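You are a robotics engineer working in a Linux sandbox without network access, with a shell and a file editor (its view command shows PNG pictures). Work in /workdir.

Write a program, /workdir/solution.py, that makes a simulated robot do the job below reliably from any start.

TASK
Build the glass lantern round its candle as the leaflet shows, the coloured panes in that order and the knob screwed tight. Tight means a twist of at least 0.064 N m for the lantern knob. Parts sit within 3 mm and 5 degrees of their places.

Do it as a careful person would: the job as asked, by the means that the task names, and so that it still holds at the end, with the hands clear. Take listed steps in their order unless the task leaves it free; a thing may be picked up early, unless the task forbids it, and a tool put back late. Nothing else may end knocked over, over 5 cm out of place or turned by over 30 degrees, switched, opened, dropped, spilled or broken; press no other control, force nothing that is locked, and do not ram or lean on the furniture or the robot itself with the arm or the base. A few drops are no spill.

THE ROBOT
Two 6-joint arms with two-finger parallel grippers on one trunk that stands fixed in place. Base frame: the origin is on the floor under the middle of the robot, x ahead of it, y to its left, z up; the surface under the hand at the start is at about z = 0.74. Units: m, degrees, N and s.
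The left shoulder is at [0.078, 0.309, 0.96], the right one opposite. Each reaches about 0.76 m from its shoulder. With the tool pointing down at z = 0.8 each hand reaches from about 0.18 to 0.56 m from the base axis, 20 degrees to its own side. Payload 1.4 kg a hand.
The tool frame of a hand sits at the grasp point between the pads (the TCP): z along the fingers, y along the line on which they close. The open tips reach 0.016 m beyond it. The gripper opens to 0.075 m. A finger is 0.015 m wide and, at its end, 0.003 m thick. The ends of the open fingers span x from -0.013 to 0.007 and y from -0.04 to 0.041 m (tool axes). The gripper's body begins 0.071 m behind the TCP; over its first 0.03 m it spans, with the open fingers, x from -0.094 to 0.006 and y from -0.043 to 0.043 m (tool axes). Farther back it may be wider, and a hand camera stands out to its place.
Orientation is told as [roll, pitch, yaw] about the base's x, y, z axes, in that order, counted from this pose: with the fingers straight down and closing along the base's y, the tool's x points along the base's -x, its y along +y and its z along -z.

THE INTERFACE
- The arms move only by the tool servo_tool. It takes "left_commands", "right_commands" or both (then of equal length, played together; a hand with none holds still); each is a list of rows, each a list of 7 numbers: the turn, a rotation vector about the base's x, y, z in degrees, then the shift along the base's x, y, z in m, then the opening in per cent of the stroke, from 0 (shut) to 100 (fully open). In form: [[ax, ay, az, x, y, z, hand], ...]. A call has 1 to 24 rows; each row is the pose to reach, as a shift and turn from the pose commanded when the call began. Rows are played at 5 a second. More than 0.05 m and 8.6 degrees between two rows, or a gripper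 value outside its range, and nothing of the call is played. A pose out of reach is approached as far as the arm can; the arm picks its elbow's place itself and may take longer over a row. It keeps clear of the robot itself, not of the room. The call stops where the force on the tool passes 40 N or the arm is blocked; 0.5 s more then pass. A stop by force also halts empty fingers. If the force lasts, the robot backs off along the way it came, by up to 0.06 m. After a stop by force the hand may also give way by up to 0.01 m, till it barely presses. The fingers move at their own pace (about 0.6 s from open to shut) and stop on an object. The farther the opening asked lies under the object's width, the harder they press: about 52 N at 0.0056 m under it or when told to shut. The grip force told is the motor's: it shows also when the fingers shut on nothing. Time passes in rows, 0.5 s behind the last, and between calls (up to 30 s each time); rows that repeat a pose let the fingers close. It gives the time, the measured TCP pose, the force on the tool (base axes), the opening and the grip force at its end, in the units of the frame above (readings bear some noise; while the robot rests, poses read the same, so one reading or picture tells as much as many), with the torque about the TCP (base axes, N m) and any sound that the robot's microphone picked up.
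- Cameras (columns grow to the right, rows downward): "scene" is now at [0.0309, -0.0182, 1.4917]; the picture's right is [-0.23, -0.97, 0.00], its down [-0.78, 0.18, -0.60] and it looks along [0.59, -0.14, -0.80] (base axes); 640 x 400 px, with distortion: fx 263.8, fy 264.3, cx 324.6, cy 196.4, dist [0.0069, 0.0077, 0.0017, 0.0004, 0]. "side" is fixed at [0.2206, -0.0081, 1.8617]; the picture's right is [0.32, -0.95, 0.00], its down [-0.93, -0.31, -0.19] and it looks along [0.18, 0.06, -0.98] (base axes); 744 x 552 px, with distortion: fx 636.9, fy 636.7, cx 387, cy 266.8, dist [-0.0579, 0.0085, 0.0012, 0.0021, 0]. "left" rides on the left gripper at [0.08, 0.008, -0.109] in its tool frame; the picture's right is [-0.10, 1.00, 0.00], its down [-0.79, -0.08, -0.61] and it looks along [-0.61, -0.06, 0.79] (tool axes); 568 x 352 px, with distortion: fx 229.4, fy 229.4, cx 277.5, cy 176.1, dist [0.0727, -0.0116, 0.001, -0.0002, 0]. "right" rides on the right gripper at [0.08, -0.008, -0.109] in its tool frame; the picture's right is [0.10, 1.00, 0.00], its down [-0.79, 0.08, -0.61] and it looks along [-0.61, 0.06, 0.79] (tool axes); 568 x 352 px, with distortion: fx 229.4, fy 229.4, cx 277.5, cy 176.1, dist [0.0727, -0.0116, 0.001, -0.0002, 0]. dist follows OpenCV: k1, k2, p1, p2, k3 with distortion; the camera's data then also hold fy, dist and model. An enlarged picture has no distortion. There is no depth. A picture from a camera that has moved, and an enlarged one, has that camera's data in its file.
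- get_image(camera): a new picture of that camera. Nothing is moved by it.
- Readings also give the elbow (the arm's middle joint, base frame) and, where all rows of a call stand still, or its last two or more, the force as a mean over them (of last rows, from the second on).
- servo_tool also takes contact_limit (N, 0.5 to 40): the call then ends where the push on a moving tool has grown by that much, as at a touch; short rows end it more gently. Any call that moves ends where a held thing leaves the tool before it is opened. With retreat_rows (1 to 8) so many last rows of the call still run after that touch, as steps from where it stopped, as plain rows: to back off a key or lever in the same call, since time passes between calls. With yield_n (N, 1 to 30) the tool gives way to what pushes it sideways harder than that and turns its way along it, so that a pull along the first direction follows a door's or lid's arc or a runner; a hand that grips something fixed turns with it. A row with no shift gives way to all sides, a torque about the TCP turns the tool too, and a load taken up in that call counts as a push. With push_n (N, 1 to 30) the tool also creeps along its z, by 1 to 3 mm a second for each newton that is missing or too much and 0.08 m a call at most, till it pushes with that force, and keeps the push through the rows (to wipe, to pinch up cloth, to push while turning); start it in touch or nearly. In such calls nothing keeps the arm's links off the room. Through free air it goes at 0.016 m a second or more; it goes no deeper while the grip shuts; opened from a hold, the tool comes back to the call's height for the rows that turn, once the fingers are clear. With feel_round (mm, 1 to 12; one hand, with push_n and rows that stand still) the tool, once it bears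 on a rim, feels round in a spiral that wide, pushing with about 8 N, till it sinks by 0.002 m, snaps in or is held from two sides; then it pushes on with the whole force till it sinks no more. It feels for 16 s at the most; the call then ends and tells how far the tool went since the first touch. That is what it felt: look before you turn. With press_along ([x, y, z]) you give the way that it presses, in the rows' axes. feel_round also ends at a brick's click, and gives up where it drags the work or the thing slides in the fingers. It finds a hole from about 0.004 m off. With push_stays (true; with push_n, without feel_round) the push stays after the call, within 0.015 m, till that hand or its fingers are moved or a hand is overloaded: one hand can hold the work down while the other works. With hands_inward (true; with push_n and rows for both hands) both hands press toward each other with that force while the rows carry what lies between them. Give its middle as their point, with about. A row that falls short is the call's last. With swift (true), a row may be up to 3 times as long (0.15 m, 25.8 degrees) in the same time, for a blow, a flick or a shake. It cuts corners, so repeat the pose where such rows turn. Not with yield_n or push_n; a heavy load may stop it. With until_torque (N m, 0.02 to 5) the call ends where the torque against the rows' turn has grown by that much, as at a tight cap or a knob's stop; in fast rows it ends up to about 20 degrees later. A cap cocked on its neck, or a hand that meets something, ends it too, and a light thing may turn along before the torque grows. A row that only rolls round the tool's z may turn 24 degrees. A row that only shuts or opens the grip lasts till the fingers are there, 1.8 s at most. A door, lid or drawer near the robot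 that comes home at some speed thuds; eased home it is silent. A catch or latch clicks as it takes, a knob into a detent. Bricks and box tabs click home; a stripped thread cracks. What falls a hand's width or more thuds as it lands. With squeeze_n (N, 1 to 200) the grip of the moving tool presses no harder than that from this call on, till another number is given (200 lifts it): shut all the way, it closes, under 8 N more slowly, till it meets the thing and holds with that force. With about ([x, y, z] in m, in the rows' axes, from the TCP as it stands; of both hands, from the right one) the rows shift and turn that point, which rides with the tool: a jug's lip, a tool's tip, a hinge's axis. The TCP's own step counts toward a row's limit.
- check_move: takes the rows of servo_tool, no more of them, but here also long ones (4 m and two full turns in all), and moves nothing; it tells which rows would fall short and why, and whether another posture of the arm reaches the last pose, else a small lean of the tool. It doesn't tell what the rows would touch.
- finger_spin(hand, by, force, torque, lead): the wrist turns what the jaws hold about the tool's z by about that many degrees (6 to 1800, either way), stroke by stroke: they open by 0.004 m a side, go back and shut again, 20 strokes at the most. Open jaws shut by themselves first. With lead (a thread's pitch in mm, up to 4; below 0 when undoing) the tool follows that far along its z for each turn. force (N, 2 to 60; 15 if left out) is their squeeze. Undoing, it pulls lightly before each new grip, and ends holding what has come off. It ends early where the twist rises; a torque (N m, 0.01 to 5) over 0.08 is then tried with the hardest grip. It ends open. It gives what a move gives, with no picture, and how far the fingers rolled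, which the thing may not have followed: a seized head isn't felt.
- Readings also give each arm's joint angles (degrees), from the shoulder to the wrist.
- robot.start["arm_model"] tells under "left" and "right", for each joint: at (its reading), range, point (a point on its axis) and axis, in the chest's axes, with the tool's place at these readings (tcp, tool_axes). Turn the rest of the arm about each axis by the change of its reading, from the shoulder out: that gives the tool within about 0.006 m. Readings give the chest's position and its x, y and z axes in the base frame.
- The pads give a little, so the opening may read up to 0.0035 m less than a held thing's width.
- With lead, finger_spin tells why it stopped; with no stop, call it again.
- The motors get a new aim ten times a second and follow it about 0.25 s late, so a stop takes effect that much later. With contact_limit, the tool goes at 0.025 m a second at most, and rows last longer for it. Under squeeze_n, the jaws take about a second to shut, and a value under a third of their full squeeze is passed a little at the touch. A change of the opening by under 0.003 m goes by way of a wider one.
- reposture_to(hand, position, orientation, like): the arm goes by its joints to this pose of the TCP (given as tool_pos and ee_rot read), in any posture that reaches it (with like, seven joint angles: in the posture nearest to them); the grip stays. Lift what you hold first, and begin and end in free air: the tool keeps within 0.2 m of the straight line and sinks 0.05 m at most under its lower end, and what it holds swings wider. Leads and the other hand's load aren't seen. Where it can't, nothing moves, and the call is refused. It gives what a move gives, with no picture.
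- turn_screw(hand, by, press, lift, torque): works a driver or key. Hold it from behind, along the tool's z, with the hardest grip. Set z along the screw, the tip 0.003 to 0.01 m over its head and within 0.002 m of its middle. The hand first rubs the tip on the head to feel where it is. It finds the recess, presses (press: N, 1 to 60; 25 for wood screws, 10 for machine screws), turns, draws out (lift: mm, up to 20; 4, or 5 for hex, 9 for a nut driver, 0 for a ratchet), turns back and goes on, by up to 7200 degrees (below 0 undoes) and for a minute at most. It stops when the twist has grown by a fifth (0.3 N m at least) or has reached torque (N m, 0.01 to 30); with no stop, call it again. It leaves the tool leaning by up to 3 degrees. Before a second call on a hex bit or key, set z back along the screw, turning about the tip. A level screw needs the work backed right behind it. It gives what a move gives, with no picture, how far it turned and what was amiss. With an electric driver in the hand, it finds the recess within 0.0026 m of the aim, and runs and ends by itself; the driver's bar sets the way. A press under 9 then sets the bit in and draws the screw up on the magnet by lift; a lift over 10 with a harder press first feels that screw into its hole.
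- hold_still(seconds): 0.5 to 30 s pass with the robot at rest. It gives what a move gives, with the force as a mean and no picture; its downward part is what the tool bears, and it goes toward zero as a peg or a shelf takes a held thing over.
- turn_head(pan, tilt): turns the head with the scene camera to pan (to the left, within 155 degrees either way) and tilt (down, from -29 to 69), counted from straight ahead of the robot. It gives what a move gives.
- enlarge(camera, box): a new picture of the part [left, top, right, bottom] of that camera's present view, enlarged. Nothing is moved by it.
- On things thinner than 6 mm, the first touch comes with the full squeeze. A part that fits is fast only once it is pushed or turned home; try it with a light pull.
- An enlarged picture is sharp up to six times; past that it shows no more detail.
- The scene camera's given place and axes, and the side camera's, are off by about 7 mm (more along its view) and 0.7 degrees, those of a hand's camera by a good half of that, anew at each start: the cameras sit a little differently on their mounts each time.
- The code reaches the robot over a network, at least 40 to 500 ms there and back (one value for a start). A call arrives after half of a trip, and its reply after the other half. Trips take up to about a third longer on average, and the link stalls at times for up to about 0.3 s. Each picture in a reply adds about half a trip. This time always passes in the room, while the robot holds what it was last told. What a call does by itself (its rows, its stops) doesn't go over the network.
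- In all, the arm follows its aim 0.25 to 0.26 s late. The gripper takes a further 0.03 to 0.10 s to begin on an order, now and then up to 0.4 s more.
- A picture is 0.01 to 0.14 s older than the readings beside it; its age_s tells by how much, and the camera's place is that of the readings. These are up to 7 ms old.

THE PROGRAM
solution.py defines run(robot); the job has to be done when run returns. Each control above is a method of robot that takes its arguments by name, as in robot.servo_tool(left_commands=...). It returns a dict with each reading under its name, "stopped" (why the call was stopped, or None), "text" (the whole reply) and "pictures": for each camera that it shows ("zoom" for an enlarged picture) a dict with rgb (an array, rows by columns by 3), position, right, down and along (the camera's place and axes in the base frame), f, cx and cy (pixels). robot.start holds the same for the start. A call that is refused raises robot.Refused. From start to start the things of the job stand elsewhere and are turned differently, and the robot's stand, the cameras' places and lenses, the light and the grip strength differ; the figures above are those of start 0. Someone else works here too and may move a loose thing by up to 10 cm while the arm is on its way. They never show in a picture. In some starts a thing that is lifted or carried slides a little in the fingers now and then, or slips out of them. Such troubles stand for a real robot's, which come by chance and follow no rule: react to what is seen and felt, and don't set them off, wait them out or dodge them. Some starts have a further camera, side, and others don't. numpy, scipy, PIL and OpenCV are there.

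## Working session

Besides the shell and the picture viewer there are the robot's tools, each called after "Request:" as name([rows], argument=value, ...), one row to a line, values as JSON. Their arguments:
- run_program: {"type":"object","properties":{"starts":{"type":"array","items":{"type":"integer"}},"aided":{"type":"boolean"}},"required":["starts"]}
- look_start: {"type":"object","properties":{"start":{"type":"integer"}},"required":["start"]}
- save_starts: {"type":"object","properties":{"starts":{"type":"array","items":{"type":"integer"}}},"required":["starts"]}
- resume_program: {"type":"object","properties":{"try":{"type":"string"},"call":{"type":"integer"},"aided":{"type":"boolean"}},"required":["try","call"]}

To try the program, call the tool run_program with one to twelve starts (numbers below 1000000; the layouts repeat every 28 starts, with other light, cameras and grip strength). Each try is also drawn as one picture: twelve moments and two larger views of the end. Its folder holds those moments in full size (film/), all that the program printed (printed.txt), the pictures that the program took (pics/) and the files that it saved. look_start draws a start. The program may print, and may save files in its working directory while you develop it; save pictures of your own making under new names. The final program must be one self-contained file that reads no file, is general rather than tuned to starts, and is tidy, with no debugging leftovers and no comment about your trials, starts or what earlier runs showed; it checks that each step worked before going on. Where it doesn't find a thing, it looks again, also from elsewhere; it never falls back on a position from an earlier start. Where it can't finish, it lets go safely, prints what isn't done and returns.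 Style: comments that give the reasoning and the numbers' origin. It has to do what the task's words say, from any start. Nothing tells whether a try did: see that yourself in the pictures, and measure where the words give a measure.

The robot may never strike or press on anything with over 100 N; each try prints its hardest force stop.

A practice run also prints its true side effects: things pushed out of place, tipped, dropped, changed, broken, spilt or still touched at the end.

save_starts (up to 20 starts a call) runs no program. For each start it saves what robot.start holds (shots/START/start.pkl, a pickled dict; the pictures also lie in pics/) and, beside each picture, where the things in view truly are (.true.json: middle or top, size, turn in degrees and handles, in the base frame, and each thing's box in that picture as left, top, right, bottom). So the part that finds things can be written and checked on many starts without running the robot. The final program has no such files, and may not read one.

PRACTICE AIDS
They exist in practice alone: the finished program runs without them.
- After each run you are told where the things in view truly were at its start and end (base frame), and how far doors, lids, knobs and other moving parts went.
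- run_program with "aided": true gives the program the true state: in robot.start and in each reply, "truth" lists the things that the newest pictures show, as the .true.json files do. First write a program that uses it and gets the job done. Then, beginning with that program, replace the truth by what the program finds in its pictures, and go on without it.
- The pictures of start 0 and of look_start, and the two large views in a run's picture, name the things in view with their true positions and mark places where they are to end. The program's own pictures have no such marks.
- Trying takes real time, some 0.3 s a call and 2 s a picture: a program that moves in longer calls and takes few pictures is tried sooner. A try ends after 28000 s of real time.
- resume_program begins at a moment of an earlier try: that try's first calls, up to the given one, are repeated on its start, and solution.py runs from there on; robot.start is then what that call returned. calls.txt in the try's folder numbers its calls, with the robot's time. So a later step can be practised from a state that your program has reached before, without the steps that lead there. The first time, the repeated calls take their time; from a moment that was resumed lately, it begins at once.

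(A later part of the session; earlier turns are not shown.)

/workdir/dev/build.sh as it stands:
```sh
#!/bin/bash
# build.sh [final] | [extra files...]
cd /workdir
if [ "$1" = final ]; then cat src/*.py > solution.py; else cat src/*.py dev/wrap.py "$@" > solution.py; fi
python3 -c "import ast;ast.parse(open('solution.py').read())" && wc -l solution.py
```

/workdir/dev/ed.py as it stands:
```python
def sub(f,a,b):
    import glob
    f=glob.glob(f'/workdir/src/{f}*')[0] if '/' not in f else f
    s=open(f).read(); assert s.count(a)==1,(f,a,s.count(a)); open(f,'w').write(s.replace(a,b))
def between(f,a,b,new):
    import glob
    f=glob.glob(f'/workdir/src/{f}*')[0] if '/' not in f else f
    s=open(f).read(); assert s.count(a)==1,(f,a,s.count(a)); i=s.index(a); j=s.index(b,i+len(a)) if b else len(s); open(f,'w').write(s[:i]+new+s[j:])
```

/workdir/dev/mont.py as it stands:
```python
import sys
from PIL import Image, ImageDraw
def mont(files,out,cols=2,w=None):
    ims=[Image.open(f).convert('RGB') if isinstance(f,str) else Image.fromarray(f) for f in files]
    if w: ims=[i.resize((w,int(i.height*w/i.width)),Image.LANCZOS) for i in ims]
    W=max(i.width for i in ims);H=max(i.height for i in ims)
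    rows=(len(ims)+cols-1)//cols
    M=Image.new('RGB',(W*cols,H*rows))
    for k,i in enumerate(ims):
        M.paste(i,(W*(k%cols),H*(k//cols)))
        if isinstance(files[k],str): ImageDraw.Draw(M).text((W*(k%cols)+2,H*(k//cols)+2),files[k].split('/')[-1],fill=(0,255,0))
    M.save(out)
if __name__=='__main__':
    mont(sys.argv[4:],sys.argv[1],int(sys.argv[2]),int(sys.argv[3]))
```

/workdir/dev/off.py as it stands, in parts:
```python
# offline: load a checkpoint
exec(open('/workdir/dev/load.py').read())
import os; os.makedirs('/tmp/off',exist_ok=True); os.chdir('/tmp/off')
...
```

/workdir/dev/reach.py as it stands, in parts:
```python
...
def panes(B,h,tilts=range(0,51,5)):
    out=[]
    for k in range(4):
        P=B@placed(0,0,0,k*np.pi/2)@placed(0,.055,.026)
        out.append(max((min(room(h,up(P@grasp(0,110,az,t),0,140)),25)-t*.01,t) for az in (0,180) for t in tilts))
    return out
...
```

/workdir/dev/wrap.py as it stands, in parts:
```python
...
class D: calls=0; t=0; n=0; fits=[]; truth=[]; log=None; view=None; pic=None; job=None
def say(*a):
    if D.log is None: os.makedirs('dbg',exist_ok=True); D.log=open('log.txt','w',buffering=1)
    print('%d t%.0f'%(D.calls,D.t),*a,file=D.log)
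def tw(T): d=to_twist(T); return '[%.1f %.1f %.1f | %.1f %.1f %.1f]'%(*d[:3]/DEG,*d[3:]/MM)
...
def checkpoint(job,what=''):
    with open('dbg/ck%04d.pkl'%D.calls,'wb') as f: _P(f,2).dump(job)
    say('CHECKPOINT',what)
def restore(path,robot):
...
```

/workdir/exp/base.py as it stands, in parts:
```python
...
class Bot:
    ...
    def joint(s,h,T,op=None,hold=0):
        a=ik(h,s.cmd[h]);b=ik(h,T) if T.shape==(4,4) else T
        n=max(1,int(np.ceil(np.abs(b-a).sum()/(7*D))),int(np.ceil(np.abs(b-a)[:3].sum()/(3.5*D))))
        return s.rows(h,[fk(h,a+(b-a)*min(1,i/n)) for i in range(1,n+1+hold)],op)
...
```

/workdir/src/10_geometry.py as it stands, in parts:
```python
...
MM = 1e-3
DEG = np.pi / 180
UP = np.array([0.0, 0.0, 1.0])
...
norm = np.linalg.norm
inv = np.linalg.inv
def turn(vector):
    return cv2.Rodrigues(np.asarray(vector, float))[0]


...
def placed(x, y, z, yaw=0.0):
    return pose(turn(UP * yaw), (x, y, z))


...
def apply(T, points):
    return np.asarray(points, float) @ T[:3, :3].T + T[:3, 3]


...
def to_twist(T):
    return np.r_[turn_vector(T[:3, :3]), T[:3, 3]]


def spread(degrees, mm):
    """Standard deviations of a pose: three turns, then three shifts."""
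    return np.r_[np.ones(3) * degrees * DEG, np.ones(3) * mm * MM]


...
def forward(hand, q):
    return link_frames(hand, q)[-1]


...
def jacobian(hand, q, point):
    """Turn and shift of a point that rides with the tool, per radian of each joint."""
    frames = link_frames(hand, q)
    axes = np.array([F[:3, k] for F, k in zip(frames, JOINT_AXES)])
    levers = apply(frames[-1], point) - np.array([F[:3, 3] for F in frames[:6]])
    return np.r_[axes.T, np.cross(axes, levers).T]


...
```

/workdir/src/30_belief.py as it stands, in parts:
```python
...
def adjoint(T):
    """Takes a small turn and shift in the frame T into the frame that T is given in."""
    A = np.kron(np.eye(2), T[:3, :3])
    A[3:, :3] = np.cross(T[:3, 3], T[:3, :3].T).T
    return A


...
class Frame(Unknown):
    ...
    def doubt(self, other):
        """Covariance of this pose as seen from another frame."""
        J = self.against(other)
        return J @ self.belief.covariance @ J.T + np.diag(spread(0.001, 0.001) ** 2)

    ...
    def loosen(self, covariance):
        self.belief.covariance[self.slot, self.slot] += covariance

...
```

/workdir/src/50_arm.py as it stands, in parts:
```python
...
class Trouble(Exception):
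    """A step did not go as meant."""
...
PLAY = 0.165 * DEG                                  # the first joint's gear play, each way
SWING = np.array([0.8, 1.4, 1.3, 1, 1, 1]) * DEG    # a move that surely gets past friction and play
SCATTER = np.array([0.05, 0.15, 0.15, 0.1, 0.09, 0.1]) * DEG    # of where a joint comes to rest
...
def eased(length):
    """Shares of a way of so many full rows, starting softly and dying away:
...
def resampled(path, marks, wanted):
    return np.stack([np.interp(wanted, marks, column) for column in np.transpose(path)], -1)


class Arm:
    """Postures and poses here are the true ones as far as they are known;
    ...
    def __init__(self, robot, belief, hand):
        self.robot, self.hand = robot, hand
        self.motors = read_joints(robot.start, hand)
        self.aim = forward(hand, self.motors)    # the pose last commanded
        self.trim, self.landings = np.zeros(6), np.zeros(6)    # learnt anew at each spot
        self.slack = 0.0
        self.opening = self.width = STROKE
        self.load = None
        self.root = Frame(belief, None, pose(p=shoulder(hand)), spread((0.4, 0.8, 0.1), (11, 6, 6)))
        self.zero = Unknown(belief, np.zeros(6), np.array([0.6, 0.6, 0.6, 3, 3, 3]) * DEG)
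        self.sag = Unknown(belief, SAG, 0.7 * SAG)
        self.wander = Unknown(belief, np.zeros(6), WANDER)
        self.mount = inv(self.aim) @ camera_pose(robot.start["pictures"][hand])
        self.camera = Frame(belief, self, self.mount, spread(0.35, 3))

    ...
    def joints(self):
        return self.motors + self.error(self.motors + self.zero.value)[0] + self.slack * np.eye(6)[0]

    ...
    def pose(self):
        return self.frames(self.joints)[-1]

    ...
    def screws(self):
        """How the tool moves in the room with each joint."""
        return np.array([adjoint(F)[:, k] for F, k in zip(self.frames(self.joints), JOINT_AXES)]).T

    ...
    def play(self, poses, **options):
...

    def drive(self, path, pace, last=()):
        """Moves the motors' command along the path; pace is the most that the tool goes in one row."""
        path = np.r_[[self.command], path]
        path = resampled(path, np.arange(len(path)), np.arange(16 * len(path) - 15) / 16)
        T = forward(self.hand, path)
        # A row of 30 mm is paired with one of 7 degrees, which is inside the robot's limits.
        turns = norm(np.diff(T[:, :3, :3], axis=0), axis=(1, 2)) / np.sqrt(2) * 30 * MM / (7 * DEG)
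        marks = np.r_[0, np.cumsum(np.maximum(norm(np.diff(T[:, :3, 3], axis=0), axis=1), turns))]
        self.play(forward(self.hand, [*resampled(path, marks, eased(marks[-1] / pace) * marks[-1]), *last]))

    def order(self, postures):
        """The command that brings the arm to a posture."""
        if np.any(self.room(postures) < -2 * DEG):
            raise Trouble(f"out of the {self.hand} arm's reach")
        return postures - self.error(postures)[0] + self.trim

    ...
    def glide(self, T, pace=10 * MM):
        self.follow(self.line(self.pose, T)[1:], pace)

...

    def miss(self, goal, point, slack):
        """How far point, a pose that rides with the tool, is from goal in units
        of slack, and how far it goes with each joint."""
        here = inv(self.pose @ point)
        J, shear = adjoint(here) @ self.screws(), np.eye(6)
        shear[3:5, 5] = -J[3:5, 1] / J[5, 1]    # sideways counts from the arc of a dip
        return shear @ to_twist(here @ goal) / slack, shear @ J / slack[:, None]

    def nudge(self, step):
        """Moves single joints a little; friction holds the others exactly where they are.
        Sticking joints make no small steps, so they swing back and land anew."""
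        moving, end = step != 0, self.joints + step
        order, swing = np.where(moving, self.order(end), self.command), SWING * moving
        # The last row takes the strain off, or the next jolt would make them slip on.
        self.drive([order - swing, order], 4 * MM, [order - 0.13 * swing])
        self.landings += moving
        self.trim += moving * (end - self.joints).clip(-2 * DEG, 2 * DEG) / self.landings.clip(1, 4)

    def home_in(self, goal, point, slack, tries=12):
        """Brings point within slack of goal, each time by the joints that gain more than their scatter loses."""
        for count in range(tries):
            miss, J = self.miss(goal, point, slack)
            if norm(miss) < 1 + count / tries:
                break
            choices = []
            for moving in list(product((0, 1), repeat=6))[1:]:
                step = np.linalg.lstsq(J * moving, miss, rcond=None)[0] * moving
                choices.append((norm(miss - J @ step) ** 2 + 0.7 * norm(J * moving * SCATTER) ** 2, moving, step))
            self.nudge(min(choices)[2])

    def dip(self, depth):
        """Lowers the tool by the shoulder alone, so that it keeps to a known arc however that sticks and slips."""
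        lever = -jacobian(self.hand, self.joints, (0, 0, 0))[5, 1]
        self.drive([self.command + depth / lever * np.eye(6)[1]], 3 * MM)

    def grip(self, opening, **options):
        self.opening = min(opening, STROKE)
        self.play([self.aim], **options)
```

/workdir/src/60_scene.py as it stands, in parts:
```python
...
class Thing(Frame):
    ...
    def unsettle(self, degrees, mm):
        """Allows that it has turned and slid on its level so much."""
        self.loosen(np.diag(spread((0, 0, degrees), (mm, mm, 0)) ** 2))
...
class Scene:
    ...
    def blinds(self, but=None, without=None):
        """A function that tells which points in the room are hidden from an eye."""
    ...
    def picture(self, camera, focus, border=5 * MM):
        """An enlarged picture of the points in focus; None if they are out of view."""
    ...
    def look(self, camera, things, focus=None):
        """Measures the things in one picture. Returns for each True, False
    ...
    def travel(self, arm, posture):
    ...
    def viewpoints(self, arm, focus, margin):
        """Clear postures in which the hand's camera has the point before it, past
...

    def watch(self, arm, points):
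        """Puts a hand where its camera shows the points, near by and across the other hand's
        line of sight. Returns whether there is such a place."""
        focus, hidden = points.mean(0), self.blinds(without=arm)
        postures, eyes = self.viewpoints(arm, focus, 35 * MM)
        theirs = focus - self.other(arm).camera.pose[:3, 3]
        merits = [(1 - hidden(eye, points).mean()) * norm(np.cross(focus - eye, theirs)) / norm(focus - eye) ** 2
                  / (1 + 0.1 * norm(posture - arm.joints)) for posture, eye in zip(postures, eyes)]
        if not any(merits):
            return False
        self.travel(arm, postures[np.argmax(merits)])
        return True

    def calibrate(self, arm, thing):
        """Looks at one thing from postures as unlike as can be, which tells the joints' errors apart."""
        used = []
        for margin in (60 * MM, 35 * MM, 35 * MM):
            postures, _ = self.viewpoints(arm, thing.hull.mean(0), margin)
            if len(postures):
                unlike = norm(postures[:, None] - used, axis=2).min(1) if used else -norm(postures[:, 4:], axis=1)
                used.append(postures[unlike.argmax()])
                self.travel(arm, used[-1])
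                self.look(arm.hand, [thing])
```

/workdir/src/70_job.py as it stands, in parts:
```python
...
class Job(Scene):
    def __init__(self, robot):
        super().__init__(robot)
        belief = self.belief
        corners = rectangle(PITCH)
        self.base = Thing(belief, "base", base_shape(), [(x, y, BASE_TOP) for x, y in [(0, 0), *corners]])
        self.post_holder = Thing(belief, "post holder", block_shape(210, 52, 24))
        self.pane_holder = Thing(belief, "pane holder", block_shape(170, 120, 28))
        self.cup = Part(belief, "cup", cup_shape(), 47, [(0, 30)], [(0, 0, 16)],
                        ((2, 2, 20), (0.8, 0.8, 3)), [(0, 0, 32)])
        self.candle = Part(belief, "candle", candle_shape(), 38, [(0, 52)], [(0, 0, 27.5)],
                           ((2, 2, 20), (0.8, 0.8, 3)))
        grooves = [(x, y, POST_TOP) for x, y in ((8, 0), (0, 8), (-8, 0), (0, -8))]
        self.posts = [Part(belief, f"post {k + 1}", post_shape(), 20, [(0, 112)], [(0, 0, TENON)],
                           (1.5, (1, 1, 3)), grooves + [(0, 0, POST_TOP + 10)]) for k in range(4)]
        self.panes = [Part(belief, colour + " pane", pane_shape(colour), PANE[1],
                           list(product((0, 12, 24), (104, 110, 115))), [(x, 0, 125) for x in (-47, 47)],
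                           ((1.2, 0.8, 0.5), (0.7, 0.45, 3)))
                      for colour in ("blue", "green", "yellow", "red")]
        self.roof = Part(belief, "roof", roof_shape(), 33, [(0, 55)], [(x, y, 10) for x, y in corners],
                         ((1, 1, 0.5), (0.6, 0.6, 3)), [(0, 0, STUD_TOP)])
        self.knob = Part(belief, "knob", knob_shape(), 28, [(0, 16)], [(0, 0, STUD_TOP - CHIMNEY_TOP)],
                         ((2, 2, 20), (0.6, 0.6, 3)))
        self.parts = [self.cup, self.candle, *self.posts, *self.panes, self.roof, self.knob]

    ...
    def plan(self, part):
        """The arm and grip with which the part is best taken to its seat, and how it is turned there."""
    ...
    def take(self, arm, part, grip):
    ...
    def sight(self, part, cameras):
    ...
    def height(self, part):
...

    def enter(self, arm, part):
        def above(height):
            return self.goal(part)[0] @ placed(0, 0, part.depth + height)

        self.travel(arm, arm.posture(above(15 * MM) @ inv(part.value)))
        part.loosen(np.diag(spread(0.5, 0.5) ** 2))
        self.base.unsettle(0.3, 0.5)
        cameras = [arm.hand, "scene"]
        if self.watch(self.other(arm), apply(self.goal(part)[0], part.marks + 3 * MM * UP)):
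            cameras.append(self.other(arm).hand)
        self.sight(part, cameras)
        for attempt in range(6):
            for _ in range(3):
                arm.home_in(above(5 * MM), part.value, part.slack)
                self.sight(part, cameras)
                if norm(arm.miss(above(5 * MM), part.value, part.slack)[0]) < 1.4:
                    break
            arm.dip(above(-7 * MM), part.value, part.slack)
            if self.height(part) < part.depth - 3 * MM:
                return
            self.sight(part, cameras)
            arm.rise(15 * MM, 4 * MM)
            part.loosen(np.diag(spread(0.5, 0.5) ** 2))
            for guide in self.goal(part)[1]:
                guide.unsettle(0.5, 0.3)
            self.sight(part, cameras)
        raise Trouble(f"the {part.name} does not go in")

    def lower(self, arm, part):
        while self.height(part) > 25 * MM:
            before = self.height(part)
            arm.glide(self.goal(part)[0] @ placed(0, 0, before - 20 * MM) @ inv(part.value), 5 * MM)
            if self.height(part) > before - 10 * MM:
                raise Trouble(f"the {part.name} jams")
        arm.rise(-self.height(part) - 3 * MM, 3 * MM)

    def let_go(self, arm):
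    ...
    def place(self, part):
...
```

View /tmp/m.png

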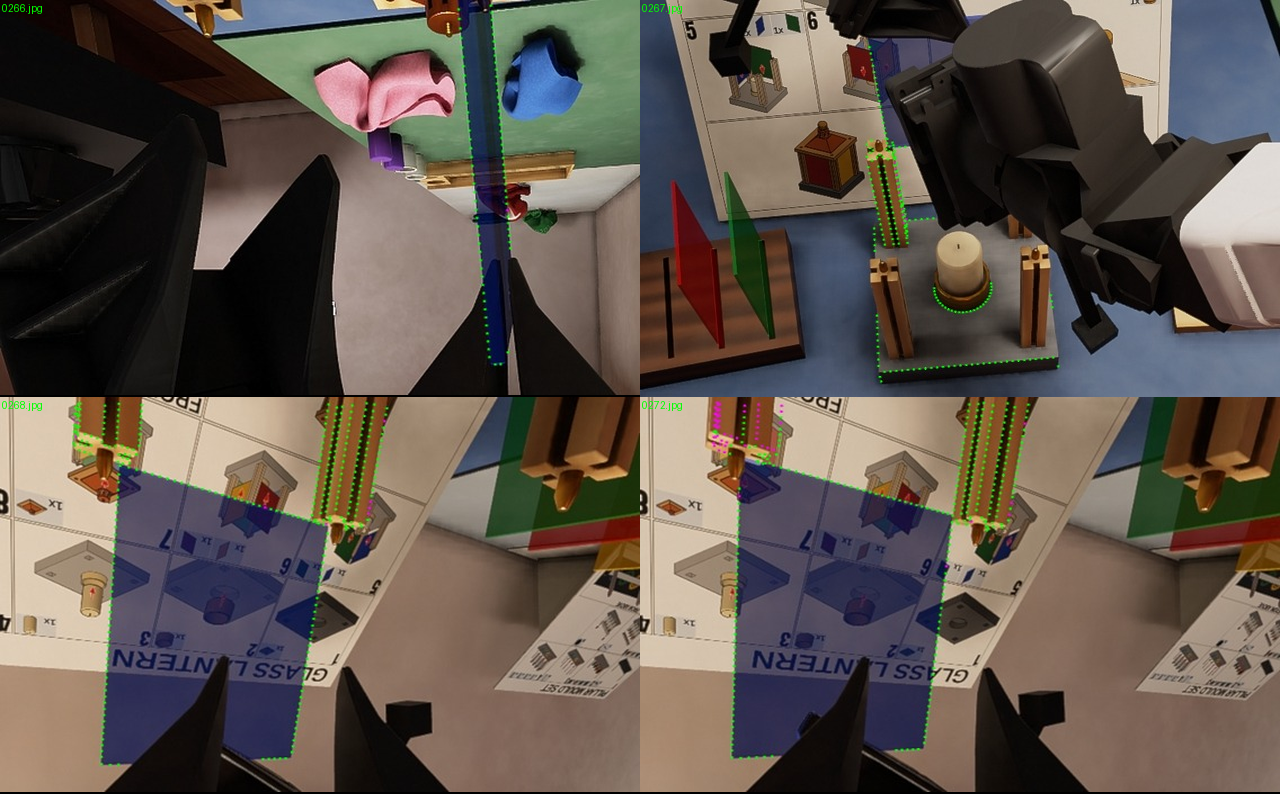

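```bash
cd /workdir && cat > /tmp/e.py <<'EOF'
import sys; sys.path.insert(0,'/workdir/dev')
from ed import *
between('50','    def miss(self','    def grip(self','''    def miss(self, goal, point, slack):
        """How far point, a pose that rides with the tool, is from goal in units
        of slack, and how far it goes with each joint."""
        here = inv(self.pose @ point)
        return to_twist(here @ goal) / slack, adjoint(here) @ self.screws() / slack[:, None]

    def descent(self, point):
        """Turns of the pitching joints per metre that point sinks straight down. The tool
        pitches a little with it, so that none of the three is slow enough to stick."""
        J = jacobian(self.hand, self.joints, point[:3, 3])[3:, 1:4]
        outward = turn(UP * self.joints[0])[:, 0]
        pitches = np.linspace(-self.most_pitch, self.most_pitch, 17)
        ways = np.linalg.solve([outward @ J, J[2], np.ones(3)], [0 * pitches, 0 * pitches - 1, pitches]).T
        return np.r_[0, ways[np.argmax(np.abs(ways).min(1).clip(0, 1.6) - 0.05 * np.abs(pitches))], 0, 0]

    def land(self, step, descent):
        """Hops up and comes down anew, with the joints changed by step. Sticking joints make no
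        small steps, but the same way down repeats to some 0.4 mm. The other three joints
        swing back and forth at the top if they are to change; else friction holds them."""
        moving, end = step != 0, self.joints + step
        order = np.where(moving, self.order(end), self.command)
        top, swing = order - HOP * descent, SWING * moving
        rows = [*self.rows([self.command, top - swing], 15 * MM)]
        if swing.any():
            rows += [top - share * swing for share in (0.6, 0.25, 0.08, 0)]
        self.play(forward(self.hand, [*rows, *self.rows([top, order], 4 * MM)]))
        if moving[0]:
            self.slack = -PLAY
        self.landings += moving
        self.trim += moving * (end - self.joints).clip(-2 * DEG, 2 * DEG) / self.landings.clip(1, 3)

    def home_in(self, goal, point, slack, tries=10):
        """Brings point within slack of goal, each time by the joints that gain more than their scatter loses."""
        for count in range(tries):
            miss, J = self.miss(goal, point, slack)
            if norm(miss) < 1 + count / tries and self.landings.any():
                break
            choices = []
            for moving in product((0, 1), [1], [1], [1], (0, 1), (0, 1)):
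                step = np.linalg.lstsq(J * moving, miss, rcond=None)[0] * moving
                choices.append((norm(miss - J @ step) ** 2 + 0.7 * norm(J * moving * SCATTER) ** 2, moving, step))
            self.land(min(choices)[2], self.descent(point))

    def dip(self, depth, point):
        self.drive([self.command + depth * self.descent(point)], 4 * MM)

''')
between('50','    def drive(self','    def order(self','''    def rows(self, path, pace):
        """The path cut into rows; pace is the most that the tool goes in one."""
        path = resampled(path, np.arange(len(path)), np.arange(16 * len(path) - 15) / 16)
        T = forward(self.hand, path)
        # A row of 30 mm is paired with one of 7 degrees, which is inside the robot's limits.
        turns = norm(np.diff(T[:, :3, :3], axis=0), axis=(1, 2)) / np.sqrt(2) * 30 * MM / (7 * DEG)
        marks = np.r_[0, np.cumsum(np.maximum(norm(np.diff(T[:, :3, 3], axis=0), axis=1), turns))]
        return resampled(path, marks, eased(marks[-1] / pace) * marks[-1])

    def drive(self, path, pace):
        self.play(forward(self.hand, self.rows([self.command, *path], pace)))

''')
sub('50','SWING = np.array([0.8, 1.4, 1.3, 1, 1, 1]) * DEG ','HOP = 25 * MM\nSWING = np.array([0.8, 0, 0, 0, 1.2, 1.2]) * DEG ')
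sub('50','        self.load = None\n','        self.load = None\n        self.most_pitch = 2\n')
between('60','    def watch(self','    def calibrate','''    def watch(self, arm, points, doubts, slack):
        """Puts a hand where its camera tells most about the points. doubts are their
        covariances, and slack takes an error into units of what is allowed."""
        hidden = self.blinds(without=arm)
        postures, eyes = self.viewpoints(arm, points.mean(0), 30 * MM)
        merits = []
        for posture, eye in zip(postures, eyes):
            rays = (points - eye) / norm(points - eye, axis=1)[:, None]
            # A picture places a point to about 0.2 mm across the line of sight.
            told = (np.eye(3) - rays[:, None] * rays[..., None]) / (0.2 * MM) ** 2
            gain = (doubts - inv(inv(doubts) + told))[~hidden(eye, points - 15 * MM * rays)].sum(0)
            merits.append(np.trace(slack @ gain @ slack.T) / (1 + 0.05 * norm(posture - arm.joints))
                          / (1 + norm(points.mean(0) - eye)))
        if any(merits):
            self.travel(arm, postures[np.argmax(merits)])
        return any(merits)

''')
between('70','    def enter(self','    def lower','''    def measure(self, arm, part, enough):
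        """Looks at the held part and its sockets, with the other hand from further
        places, until the doubt is no more than that share of the slack."""
        other = self.other(arm)
        self.sight(part, self.cameras)
        for _ in range(3):
            goal, guides = self.goal(part)
            tips = part.marks * [1, 1, 0]
            levers = [goal[:3, :3] @ adjoint(pose(p=-tip))[3:] for tip in tips]
            doubts = np.array([A @ part.doubt(guide) @ A.T for A, guide in zip(levers, guides)])
            slack = goal[:3, :3].T / part.slack[3:, None]
            worst = np.sqrt(np.diagonal(slack @ doubts @ slack.T, 0, 1, 2).max())
            if worst < enough or not self.watch(other, apply(goal, part.marks), doubts, slack):
                break
            self.sight(part, [other.hand, "scene"])

    def enter(self, arm, part):
        def above(height):
            return self.goal(part)[0] @ placed(0, 0, part.depth + height)

        self.travel(arm, arm.posture(above(20 * MM) @ inv(part.value)))
        part.loosen(np.diag(spread(0.5, 0.5) ** 2))
        self.base.unsettle(0.3, 0.5)
        self.measure(arm, part, 1.5)
        for attempt in range(12):
            arm.home_in(above(9 * MM), part.value, 2 * part.slack, 3)
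            self.measure(arm, part, 0.5)
            arm.home_in(above(3 * MM), part.value, part.slack)
            arm.dip(12 * MM, part.value)
            if self.height(part) < part.depth - 3 * MM:
                return
            arm.dip(-25 * MM, part.value)
            part.loosen(np.diag(spread(0.5, 0.5) ** 2))
            for guide in self.goal(part)[1]:
                guide.unsettle(0.5, 0.3)
        raise Trouble(f"the {part.name} does not go in")

''')
EOF
python3 /tmp/e.py
python3 - <<'EOF'
import sys; sys.path.insert(0,'/workdir/dev')
from ed import *
between('/workdir/dev/wrap.py','_nudge=Arm.nudge','class _P','''_land,_home=Arm.land,Arm.home_in
def home_(s,goal,point,*a,**k):
    D.aim=goal,point; return _home(s,goal,point,*a,**k)
def land_(s,step,*a):
    q=s.joints; _land(s,step,*a); say('  land',''.join(str(j+1) if step[j] else '.' for j in range(6)),(s.joints-q-step)/DEG,tw(inv(D.aim[0])@s.pose@D.aim[1]))
Arm.land,Arm.home_in=land_,home_
''')
EOF
cat > exp/f5.py <<'EOF'
def main(robot):
    J=restore('/workdir/runs/017_start17/dbg/ck0230.pkl',robot); arm=J.arms['left']; part=J.panes[0]
    part.slack=spread((1.2,.8,.5),(.7,.45,1.5))
    above=lambda h: J.goal(part)[0]@placed(0,0,part.depth+h)
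    J.travel(arm, arm.posture(above(20 * MM) @ inv(part.value)))
    part.loosen(np.diag(spread(0.5, 0.5) ** 2)); J.base.unsettle(.3,.5)
    J.measure(arm,part,1.5)
    say('descent',arm.descent(part.value)*HOP/DEG)
    for i in range(10):
        if i==5: arm.most_pitch=0; arm.landings[:]=0; say('descent',arm.descent(part.value)*HOP/DEG)
        arm.home_in(above(9*MM),part.value,2*part.slack,3)
        J.measure(arm,part,.5)
        arm.home_in(above(3*MM),part.value,part.slack)
        J.sight(part,['right'])
        b=tw(inv(above(0))@part.pose)
        arm.dip(12*MM,part.value)
        say('R',i,b,'->',tw(inv(above(0))@part.pose),arm.reply['left_ft_force'])
        J.picture('right',apply(above(0),part.marks*[1,1,0]),15*MM)
        arm.dip(-25*MM,part.value)
        part.loosen(np.diag(spread(0.2, 0.2) ** 2))
        for g in J.goal(part)[1]: g.loosen(np.diag(spread((.2,.2,1),(.3,.3,0))**2))
    checkpoint(J)
EOF
dev/build.sh exp/f5.py
```

```text
1556 solution.py
```

Request:
resume_program(try="017_start17", call=230, aided=true)

```text
start 17: the program ran to its end; ended at 857 s after 128 calls; force stops 0; side effects: lantern pane blue is still touched; picture: runs/019_start17/film.png
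truly, at the start (base frame, m): lantern base middle [0.463, -0.021, 0.753], turned -92.0 degrees; grooved post middle [0.309, 0.279, 0.824], turned -86.0 degrees; grooved post middle [0.313, 0.225, 0.824], turned -86.0 degrees; grooved post middle [0.317, 0.171, 0.824], turned -86.0 degrees; grooved post middle [0.321, 0.117, 0.824], turned -86.0 degrees; red glass pane middle [0.479, 0.191, 0.809], turned 5.0 degrees; yellow glass pane middle [0.473, 0.271, 0.809], turned 5.0 degrees; green glass pane middle [0.483, 0.149, 0.809], turned 5.0 degrees; blue glass pane middle [0.476, 0.229, 0.809], turned 5.0 degrees; brass candle cup middle [0.321, -0.064, 0.756], turned 105.0 degrees; cream pillar candle middle [0.479, -0.165, 0.778], turned -4.0 degrees; lantern roof middle [0.472, -0.275, 0.776], turned 86.0 degrees; lantern knob middle [0.276, -0.279, 0.754], turned 141.0 degrees; post holder middle [0.315, 0.198, 0.752], turned -86.0 degrees; pane holder middle [0.478, 0.21, 0.754], turned -85.0 degrees; leaflet middle [0.667, -0.016, 0.873], turned -91.0 degrees
truly, at the end (base frame, m): lantern base middle [0.463, -0.021, 0.753], turned -92.0 degrees; grooved post middle [0.41, 0.036, 0.826], turned 178.0 degrees; grooved post middle [0.406, -0.074, 0.826], turned 178.0 degrees; grooved post middle [0.52, 0.032, 0.826], turned 178.0 degrees; grooved post middle [0.516, -0.078, 0.826], turned 177.0 degrees; red glass pane middle [0.478, 0.191, 0.809], turned 5.0 degrees; yellow glass pane middle [0.472, 0.27, 0.809], turned 5.0 degrees; green glass pane middle [0.482, 0.15, 0.809], turned 5.0 degrees; blue glass pane middle [0.518, -0.023, 0.981], turned -92.0 degrees; brass candle cup middle [0.464, -0.021, 0.766], turned 163.0 degrees; cream pillar candle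 middle [0.464, -0.02, 0.793], turned 13.0 degrees; lantern roof middle [0.472, -0.275, 0.776], turned 86.0 degrees; lantern knob middle [0.276, -0.279, 0.754], turned 141.0 degrees; leaflet middle [0.667, -0.016, 0.873], turned -91.0 degrees; pane holder middle [0.477, 0.21, 0.754], turned -85.0 degrees; post holder middle [0.315, 0.196, 0.752], turned -86.0 degrees
```

```bash
cd /workdir; grep -E " R |descent|land|off|move r" runs/019_start17/log.txt | cut -c1-150
```

```text
233 t498   off [1.1 -0.8 2.2 | 7.9 -1.1 136.4] sd [0.33 0.16 0.36 0.22 0.81 0.77]
235 t506   move r [ 502 -129  967] err [ 1.8 -4.7  4. ] dq [-0.54 -0.54 -0.05  0.1  -0.27 -0.23] w38.3 F [0.5, 0.1, -0.2]
237 t506   off [1.1 -0.8 2.7 | 7.7 -0.0 137.0] sd [0.21 0.11 0.26 0.15 0.31 0.18]
237 t506 descent [ 0.   -2.79 10.8  -8.37  0.    0.  ]
238 t513   land 123456 [-0.43  0.78  0.38 -0.35 -0.44  0.04] [0.9 0.1 -0.6 | -4.6 4.1 -8.0]
239 t518   land 1234.. [-0.06  0.97 -0.57  0.93  0.25 -0.12] [1.4 -0.4 0.0 | 1.7 2.6 -7.3]
240 t523   land .2345. [ 0.    0.09  0.52 -0.09  0.4   0.29] [0.8 -0.3 0.3 | 2.0 1.5 -4.3]
243 t523   off [0.8 -0.1 0.3 | 1.4 0.8 129.1] sd [0.16 0.1  0.21 0.17 0.24 0.17]
244 t531   land .2345. [ 0.    0.89 -1.28  1.33  0.02 -0.36] [0.8 -0.0 0.0 | 1.0 1.2 -2.6]
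245 t536   land .2345. [ 0.    0.37 -0.35  0.36  0.08  0.07] [0.7 0.1 0.0 | 0.6 0.6 -1.9]
246 t540   land .234.. [ 0.    0.13 -0.23  0.3   0.06  0.01] [0.4 0.1 0.1 | 0.8 0.4 -0.4]
247 t545   land .2345. [ 0.02 -0.16  0.23  0.05  0.09 -0.12] [0.3 0.2 0.0 | 0.9 0.3 -0.1]
248 t550   land .2345. [ 0.    0.29 -0.37  0.24  0.15  0.16] [0.5 0.2 0.1 | 0.6 -0.0 -1.0]
249 t550   off [0.5 0.2 0.1 | 0.9 -0.7 126.7] sd [0.14 0.1  0.2  0.33 0.24 0.19]
250 t554 R 0 [0.5 0.2 0.1 | 0.9 -0.7 1.7] -> [0.1 0.4 0.2 | 1.2 -0.7 -9.6] [3.3, -0.8, 0.4]
253 t563   land 1234.. [-0.09 -0.07  0.13  0.14  0.03 -0.13] [0.3 0.1 -0.3 | 0.1 1.7 -0.5]
254 t568   land .2345. [ 0.08 -0.03  0.15  0.09 -0.09  0.11] [0.4 0.0 -0.1 | 0.8 1.0 -0.6]
257 t568   off [0.4 0.3 -0.2 | 0.0 0.7 133.2] sd [0.16 0.14 0.34 0.2  0.36 0.18]
258 t574   land .234.. [ 0.01  0.2  -0.4   0.42  0.17 -0.11] [0.4 0.2 -0.1 | 0.7 -0.0 -0.4]
259 t580   land .234.6 [ 0.    0.17  0.03 -0.21  0.37 -0.39] [-0.1 0.1 0.1 | 1.1 -2.7 -2.0]
260 t585   land 1234.. [ 0.08 -0.16  0.29 -0.08 -0.    0.3 ] [0.3 -0.0 0.2 | 0.9 1.0 -0.1]
261 t590   land .2345. [ 0.   -0.55  0.8  -0.76  0.2   0.13] [-0.3 0.2 0.3 | 0.2 -1.1 1.2]
262 t595   land .2345. [ 0.   -0.44  0.89 -0.86 -0.06  0.1 ] [-0.1 0.4 0.2 | -0.6 -0.5 0.2]
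263 t600   land .234.6 [ 0.   -0.07  0.35 -0.34  0.1  -0.26] [-0.2 0.1 -0.1 | 0.3 -1.2 -1.0]
264 t605   land .2345. [ 0.02 -0.31  0.52 -0.23  0.06  0.38] [0.4 0.1 0.1 | 0.7 1.4 0.0]
265 t610   land .234.. [ 0.    0.1  -0.19  0.23 -0.03  0.01] [0.3 0.2 0.1 | 0.1 0.5 -0.1]
266 t610   off [0.2 0.2 0.1 | 0.6 -0.7 127.7] sd [0.14 0.14 0.28 0.38 0.32 0.2 ]
267 t613 R 1 [0.2 0.2 0.1 | 0.6 -0.7 2.7] -> [0.0 0.3 0.2 | 0.9 -0.3 -9.6] [2.1, -0.7, -1.1]
270 t622   land .2345. [ 0.    0.43 -0.8   0.66 -0.08 -0.17] [0.4 0.2 -0.1 | 0.3 0.8 -0.2]
273 t622   off [0.5 0.5 0.0 | -0.3 0.5 133.8] sd [0.15 0.14 0.34 0.2  0.36 0.17]
274 t629   land .2345. [ 0.    0.49 -1.07  0.82  0.12  0.  ] [0.6 0.2 0.1 | 0.5 -0.1 0.3]
275 t629   off [0.5 0.2 0.2 | 0.8 -0.6 128.1] sd [0.14 0.14 0.28 0.3  0.31 0.19]
276 t633 R 2 [0.5 0.2 0.2 | 0.8 -0.6 3.1] -> [-0.0 0.5 0.2 | 1.0 -0.4 -10.2] [1.9, -0.3, -0.1]
279 t642   land 1234.. [-0.01 -0.25  0.51 -0.28 -0.03 -0.1 ] [0.1 0.3 0.0 | 0.2 0.9 -0.3]
282 t642   off [0.2 0.5 -0.0 | -0.9 0.8 133.4] sd [0.15 0.14 0.34 0.2  0.36 0.17]
283 t649   land .2345. [ 0.    0.44 -0.97  0.87 -0.3  -0.23] [0.4 0.3 -0.1 | -0.6 0.9 0.8]
284 t654   land .2345. [ 0.01  0.03 -0.06 -0.12 -0.18  0.13] [0.2 0.4 -0.0 | -0.8 -0.1 0.5]
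285 t660   land .2345. [ 0.   -0.06  0.15 -0.04  0.16  0.08] [0.2 0.1 0.2 | 0.7 0.1 -0.5]
286 t660   off [0.2 0.1 0.3 | 1.1 -0.6 127.3] sd [0.14 0.14 0.28 0.31 0.32 0.19]
287 t663 R 3 [0.2 0.1 0.3 | 1.1 -0.6 2.3] -> [-1.7 0.8 0.3 | -0.9 -6.5 -0.4] [1.0, 0.3, 0.1]
290 t672   land 1234.. [-0.   -0.25  0.35 -0.22  0.15 -0.08] [-0.2 -0.0 0.2 | 0.7 -0.0 0.3]
293 t672   off [-0.1 0.2 0.3 | -0.2 -0.3 134.2] sd [0.15 0.14 0.34 0.2  0.35 0.17]
294 t678   land .234.. [ 0.02 -0.14  0.41 -0.52  0.14  0.02] [-0.2 0.1 0.4 | 0.2 -1.3 -0.5]
295 t683   land .23456 [ 0.01  0.14 -0.32  0.18  0.15  0.18] [0.2 -0.0 0.2 | 0.4 -0.2 0.0]
296 t683   off [0.2 -0.1 0.2 | 0.8 -0.8 127.7] sd [0.14 0.14 0.28 0.35 0.31 0.2 ]
297 t687 R 4 [0.2 -0.1 0.2 | 0.8 -0.8 2.7] -> [0.0 0.0 0.3 | 1.2 -0.3 -8.5] [3.3, -0.7, 1.0]
299 t690 descent [ 0.   -2.71 10.63 -7.92  0.    0.  ]
300 t696   land .2345. [ 0.    0.22 -0.39  0.42 -0.29 -0.13] [0.4 0.3 -0.1 | -0.5 1.4 0.1]
301 t701   land .2345. [ 0.   -0.29  0.53 -0.44  0.22 -0.08] [-0.2 0.1 0.1 | 0.6 -1.0 -0.1]
304 t701   off [-0.0 0.3 0.2 | -0.1 -1.3 133.3] sd [0.15 0.14 0.34 0.2  0.36 0.16]
305 t708   land .2345. [-0.   -0.49  1.09 -0.91  0.37 -0.02] [-0.1 0.2 0.3 | 1.0 -1.3 -1.1]
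306 t713   land .2345. [-0.    0.21 -0.65  0.36  0.08  0.03] [0.2 0.3 0.1 | 0.0 -0.7 1.2]
307 t718   land .234.. [-0.    0.07 -0.16  0.07  0.   -0.01] [0.2 0.3 0.1 | 0.2 -0.3 0.2]
308 t718   off [0.1 0.3 0.2 | 0.7 -1.3 128.2] sd [0.14 0.14 0.28 0.35 0.32 0.19]
309 t721 R 5 [0.1 0.3 0.2 | 0.7 -1.3 3.2] -> [-1.2 1.0 0.1 | -1.7 -5.4 0.0] [1.9, -0.3, 0.7]
312 t729   land .234.. [-0.01 -0.55  1.23 -0.78  0.05  0.01] [0.2 0.4 0.1 | 0.6 0.8 -1.0]
315 t729   off [0.3 0.5 0.1 | -0.2 0.4 133.1] sd [0.15 0.14 0.34 0.19 0.36 0.16]
316 t737   land .234.6 [-0.   -0.06  0.29 -0.3   0.33 -0.06] [0.1 0.1 0.1 | 0.9 -1.3 -1.1]
317 t742   land 1234.. [-0.06  0.1  -0.18 -0.09  0.2   0.21] [0.0 0.0 0.1 | -0.3 -0.7 -0.0]
318 t746   land .234.. [ 0.05 -0.02  0.1   0.02 -0.02 -0.01] [0.1 0.0 0.2 | 0.5 0.3 -0.4]
319 t746   off [0.1 0.0 0.2 | 0.5 -0.2 127.6] sd [0.14 0.14 0.28 0.35 0.32 0.19]
320 t750 R 6 [0.1 0.0 0.2 | 0.5 -0.2 2.6] -> [-1.2 0.8 0.0 | -2.4 -4.2 0.3] [1.7, -0.2, 1.4]
323 t758   land .2345. [ 0.03  0.29 -0.38  0.39 -0.18 -0.14] [0.3 0.1 -0.0 | 0.0 0.9 -0.7]
326 t758   off [0.4 0.3 -0.0 | -0.6 0.9 132.9] sd [0.15 0.15 0.34 0.19 0.36 0.16]
327 t766   land .2345. [ 0.01  0.34 -0.73  0.72  0.03 -0.12] [0.3 0.0 0.0 | 0.5 0.5 0.0]
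328 t770   land .234.. [ 0.    0.57 -0.98  0.46  0.07  0.01] [0.1 0.0 0.1 | 0.1 -1.3 -0.3]
329 t775   land .2345. [ 0.   -0.31  0.3  -0.34  0.23  0.28] [-0.0 0.1 0.3 | 0.4 -0.6 1.3]
330 t780   land .2345. [ 0.   -0.3   0.63 -0.56  0.21 -0.2 ] [-0.3 0.1 0.2 | 0.5 -1.5 -0.4]
331 t786   land .2345. [ 0.   -0.44  0.76 -0.53  0.14  0.21] [0.1 0.2 0.2 | 0.5 0.2 0.2]
332 t786   off [0.1 0.2 0.3 | 0.6 -0.3 128.0] sd [0.14 0.14 0.28 0.35 0.32 0.19]
333 t789 R 7 [0.1 0.2 0.3 | 0.6 -0.3 3.0] -> [0.2 0.1 0.3 | 1.0 0.0 -8.8] [1.7, -0.3, -0.6]
336 t798   land .2345. [ 0.   -0.15  0.41 -0.18 -0.11 -0.01] [0.3 0.3 0.1 | -0.0 1.1 -0.6]
339 t798   off [0.4 0.5 0.1 | -0.6 0.9 133.3] sd [0.15 0.14 0.35 0.19 0.36 0.16]
340 t805   land .234.6 [ 0.01  0.34 -0.77  0.37  0.16 -0.3 ] [-0.1 0.2 -0.3 | 0.1 -2.1 0.5]
341 t810   land .234.6 [ 0.01  0.12  0.04 -0.02  0.09 -0.02] [0.3 0.2 0.1 | 0.6 -0.1 -1.5]
342 t816   land .2345. [ 0.    0.06 -0.27  0.42 -0.26  0.22] [0.7 0.4 0.0 | -0.3 2.2 0.8]
343 t821   land .2345. [ 0.    0.14 -0.63  0.88 -0.01 -0.  ] [0.6 0.2 0.2 | 0.7 1.8 1.2]
344 t825   land .234.. [ 0.   -0.28  0.59 -0.57  0.    0.03] [0.1 0.4 0.2 | -0.3 -0.6 -0.0]
345 t825   off [0.0 0.4 0.2 | 0.1 -1.5 127.8] sd [0.14 0.14 0.28 0.37 0.32 0.19]
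346 t828 R 8 [0.0 0.4 0.2 | 0.1 -1.5 2.8] -> [-1.9 1.3 0.2 | -2.8 -8.1 1.3] [0.6, -0.8, 0.8]
349 t837   land .23456 [-0.   -0.22  0.58 -0.73  0.2   0.31] [0.2 0.3 0.2 | 0.2 -0.8 -0.5]
352 t837   off [0.3 0.5 0.1 | -0.6 -0.7 132.8] sd [0.15 0.14 0.34 0.19 0.35 0.16]
353 t845   land .234.6 [ 0.   -0.41  0.98 -0.72  0.15 -0.09] [0.1 0.3 -0.0 | 0.6 -0.5 -1.2]
354 t850   land .2345. [ 0.   -0.16  0.19 -0.22  0.    0.31] [0.4 0.4 0.1 | -0.1 0.3 0.7]
355 t850   off [0.4 0.4 0.1 | 0.1 -0.2 128.5] sd [0.13 0.14 0.28 0.35 0.31 0.19]
356 t853 R 9 [0.4 0.4 0.1 | 0.1 -0.2 3.5] -> [-0.8 0.9 0.0 | -1.6 -3.9 -0.5] [0.7, 0.2, 0.3]
```

```bash
cd /workdir && awk '$1>=334 && $1<=347' runs/019_start17/log.txt | cut -c1-260; python3 dev/mont.py /tmp/m.png 2 700 runs/019_start17/dbg/0338.jpg runs/019_start17/dbg/0339.jpg runs/019_start17/dbg/0334.jpg runs/019_start17/dbg/0357.jpg
```

```text
336 t798   land .2345. [ 0.   -0.15  0.41 -0.18 -0.11 -0.01] [0.3 0.3 0.1 | -0.0 1.1 -0.6]
337 t798   look left base:None post_1:None post_2:None blue_pane:0.96/81[0.0 -0.0 0.0 | 0.0 -0.0 -0.0]
338 t798   look right base:None post_1:0.96/125[-0.0 0.0 -0.1 | 0.0 0.1 -0.0] post_2:0.80/174[0.1 0.0 -0.3 | -0.0 0.0 0.0] blue_pane:0.98/60[0.1 0.0 -0.0 | -0.5 0.6 0.2]
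339 t798   look scene base:1.00/107[0.0 -0.0 0.0 | 0.0 -0.0 -0.0] post_1:0.90/116[-0.0 0.0 0.3 | -0.1 -0.1 -0.0] post_2:0.91/121[-0.1 -0.0 0.4 | -0.0 -0.0 -0.0] blue_pane:1.00/67[-0.0 -0.0 -0.0 | -0.0 -0.0 -0.0]
339 t798   off [0.4 0.5 0.1 | -0.6 0.9 133.3] sd [0.15 0.14 0.35 0.19 0.36 0.16]
340 t805   land .234.6 [ 0.01  0.34 -0.77  0.37  0.16 -0.3 ] [-0.1 0.2 -0.3 | 0.1 -2.1 0.5]
341 t810   land .234.6 [ 0.01  0.12  0.04 -0.02  0.09 -0.02] [0.3 0.2 0.1 | 0.6 -0.1 -1.5]
342 t816   land .2345. [ 0.    0.06 -0.27  0.42 -0.26  0.22] [0.7 0.4 0.0 | -0.3 2.2 0.8]
343 t821   land .2345. [ 0.    0.14 -0.63  0.88 -0.01 -0.  ] [0.6 0.2 0.2 | 0.7 1.8 1.2]
344 t825   land .234.. [ 0.   -0.28  0.59 -0.57  0.    0.03] [0.1 0.4 0.2 | -0.3 -0.6 -0.0]
345 t825   look right base:None post_1:0.99/127[0.0 -0.0 -0.2 | 0.1 0.0 0.0] post_2:0.76/180[0.0 0.0 -0.1 | 0.0 -0.0 -0.0] blue_pane:1.00/63[-0.1 -0.0 0.1 | 0.3 -0.9 -0.1]
345 t825   off [0.0 0.4 0.2 | 0.1 -1.5 127.8] sd [0.14 0.14 0.28 0.37 0.32 0.19]
346 t828 R 8 [0.0 0.4 0.2 | 0.1 -1.5 2.8] -> [-1.9 1.3 0.2 | -2.8 -8.1 1.3] [0.6, -0.8, 0.8]
```

View /tmp/m.png

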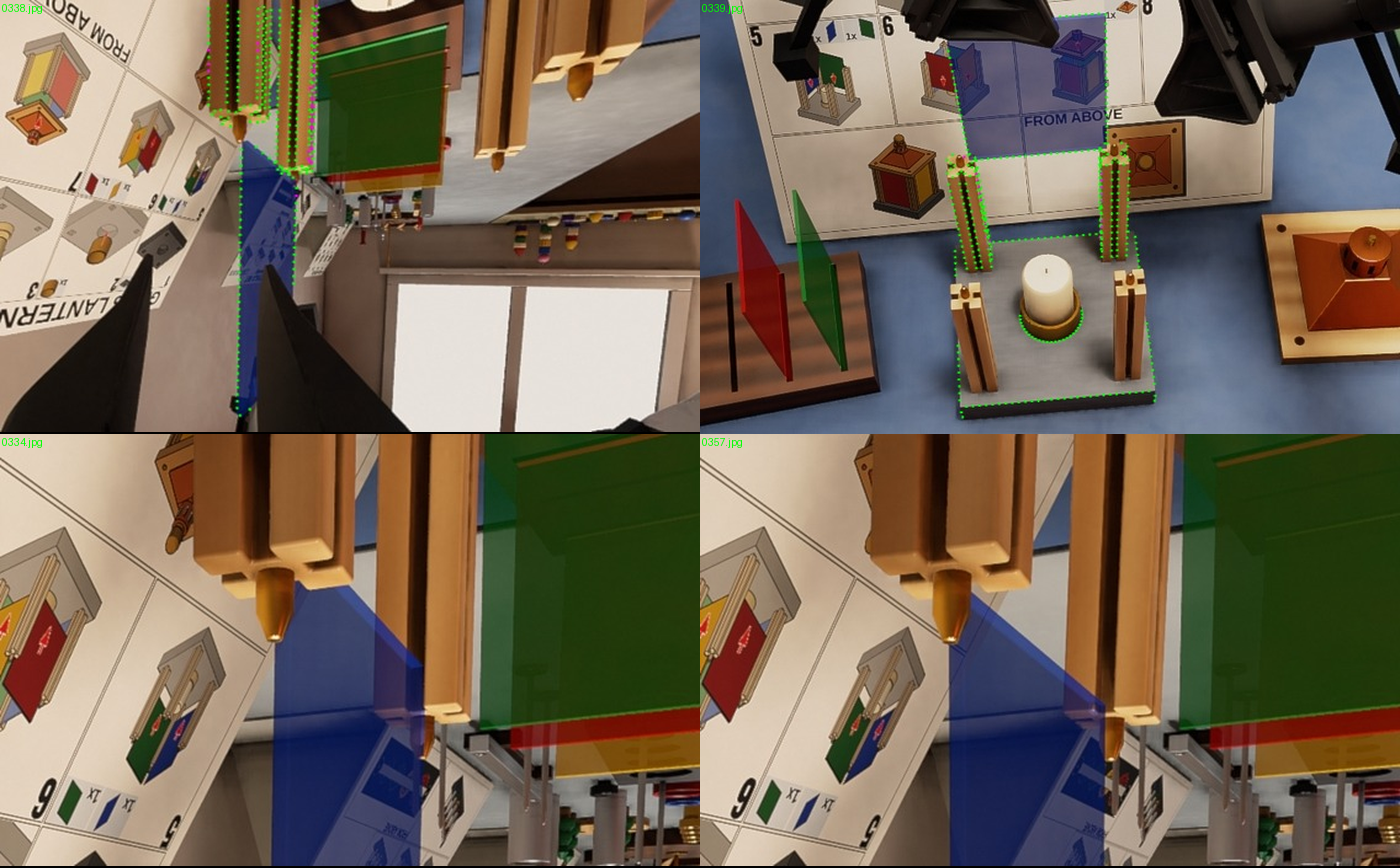

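```bash
cd /workdir
python3 - <<'EOF'
import sys; sys.path.insert(0,'/workdir/dev')
from ed import *
sub('50','[*rows, *self.rows([top, order], 4 * MM)]','[*rows, *self.rows([top, order], 4 * MM), order, order, order]')
sub('70','(0.7, 0.45, 3)','(0.7, 0.45, 1.5)')
sub('70','(1, 1, 0.5), (0.6, 0.6, 3)','(1, 1, 0.7), (1, 1, 2)')
sub('70','(2, 2, 20), (0.6, 0.6, 3)','(2, 2, 20), (0.6, 0.6, 2)')
sub('70','arm.glide(self.goal(part)[0] @ placed(0, 0, before - 20 * MM)','arm.glide(self.base.pose @ part.seat @ placed(0, 0, before - 20 * MM)')
EOF
cat > exp/f6.py <<'EOF'
def main(robot):
    J=restore('/workdir/runs/017_start17/dbg/ck0230.pkl',robot); arm=J.arms['left']; part=J.panes[0]
    J.enter(arm,part); J.lower(arm,part); J.height(part); J.let_go(arm); J.sight(part,J.cameras); part.seated=True
    for p in J.posts: p.loosen(np.diag(spread((.5,.5,1),(.3,.3,0))**2))
    J.look('scene',J.posts)
    J.place(J.roof)
    part=J.knob; part.grips=part.grips[10:11]
    _,arm,grip,part.seat=J.plan(part)
    J.take(arm,part,grip)
    above=lambda h: J.goal(part)[0]@placed(0,0,part.depth+h)
    yaws=np.arange(-90,91,5)*DEG
    room=arm.room(arm.posture(np.array([above(28*MM)@placed(0,0,0,y)@inv(part.value) for y in yaws])))
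    say('room',(room/DEG).round())
    hi=yaws[room>3*DEG].max(); part.seat=part.seat@placed(0,0,0,min(hi,40*DEG))
    J.travel(arm, arm.posture(above(20 * MM) @ inv(part.value)))
    J.measure(arm,part,1.5)
    arm.home_in(above(9*MM),part.value,2*part.slack,3)
    J.measure(arm,part,.5)
    arm.home_in(above(3*MM),part.value,part.slack)
    J.sight(part,J.cameras)
    arm.dip(14*MM,part.value); J.height(part); J.sight(part,J.cameras)
    for c in J.cameras: J.picture(c,part.hull,15*MM)
    checkpoint(J)
EOF
dev/build.sh exp/f6.py
```

```text
1557 solution.py
```

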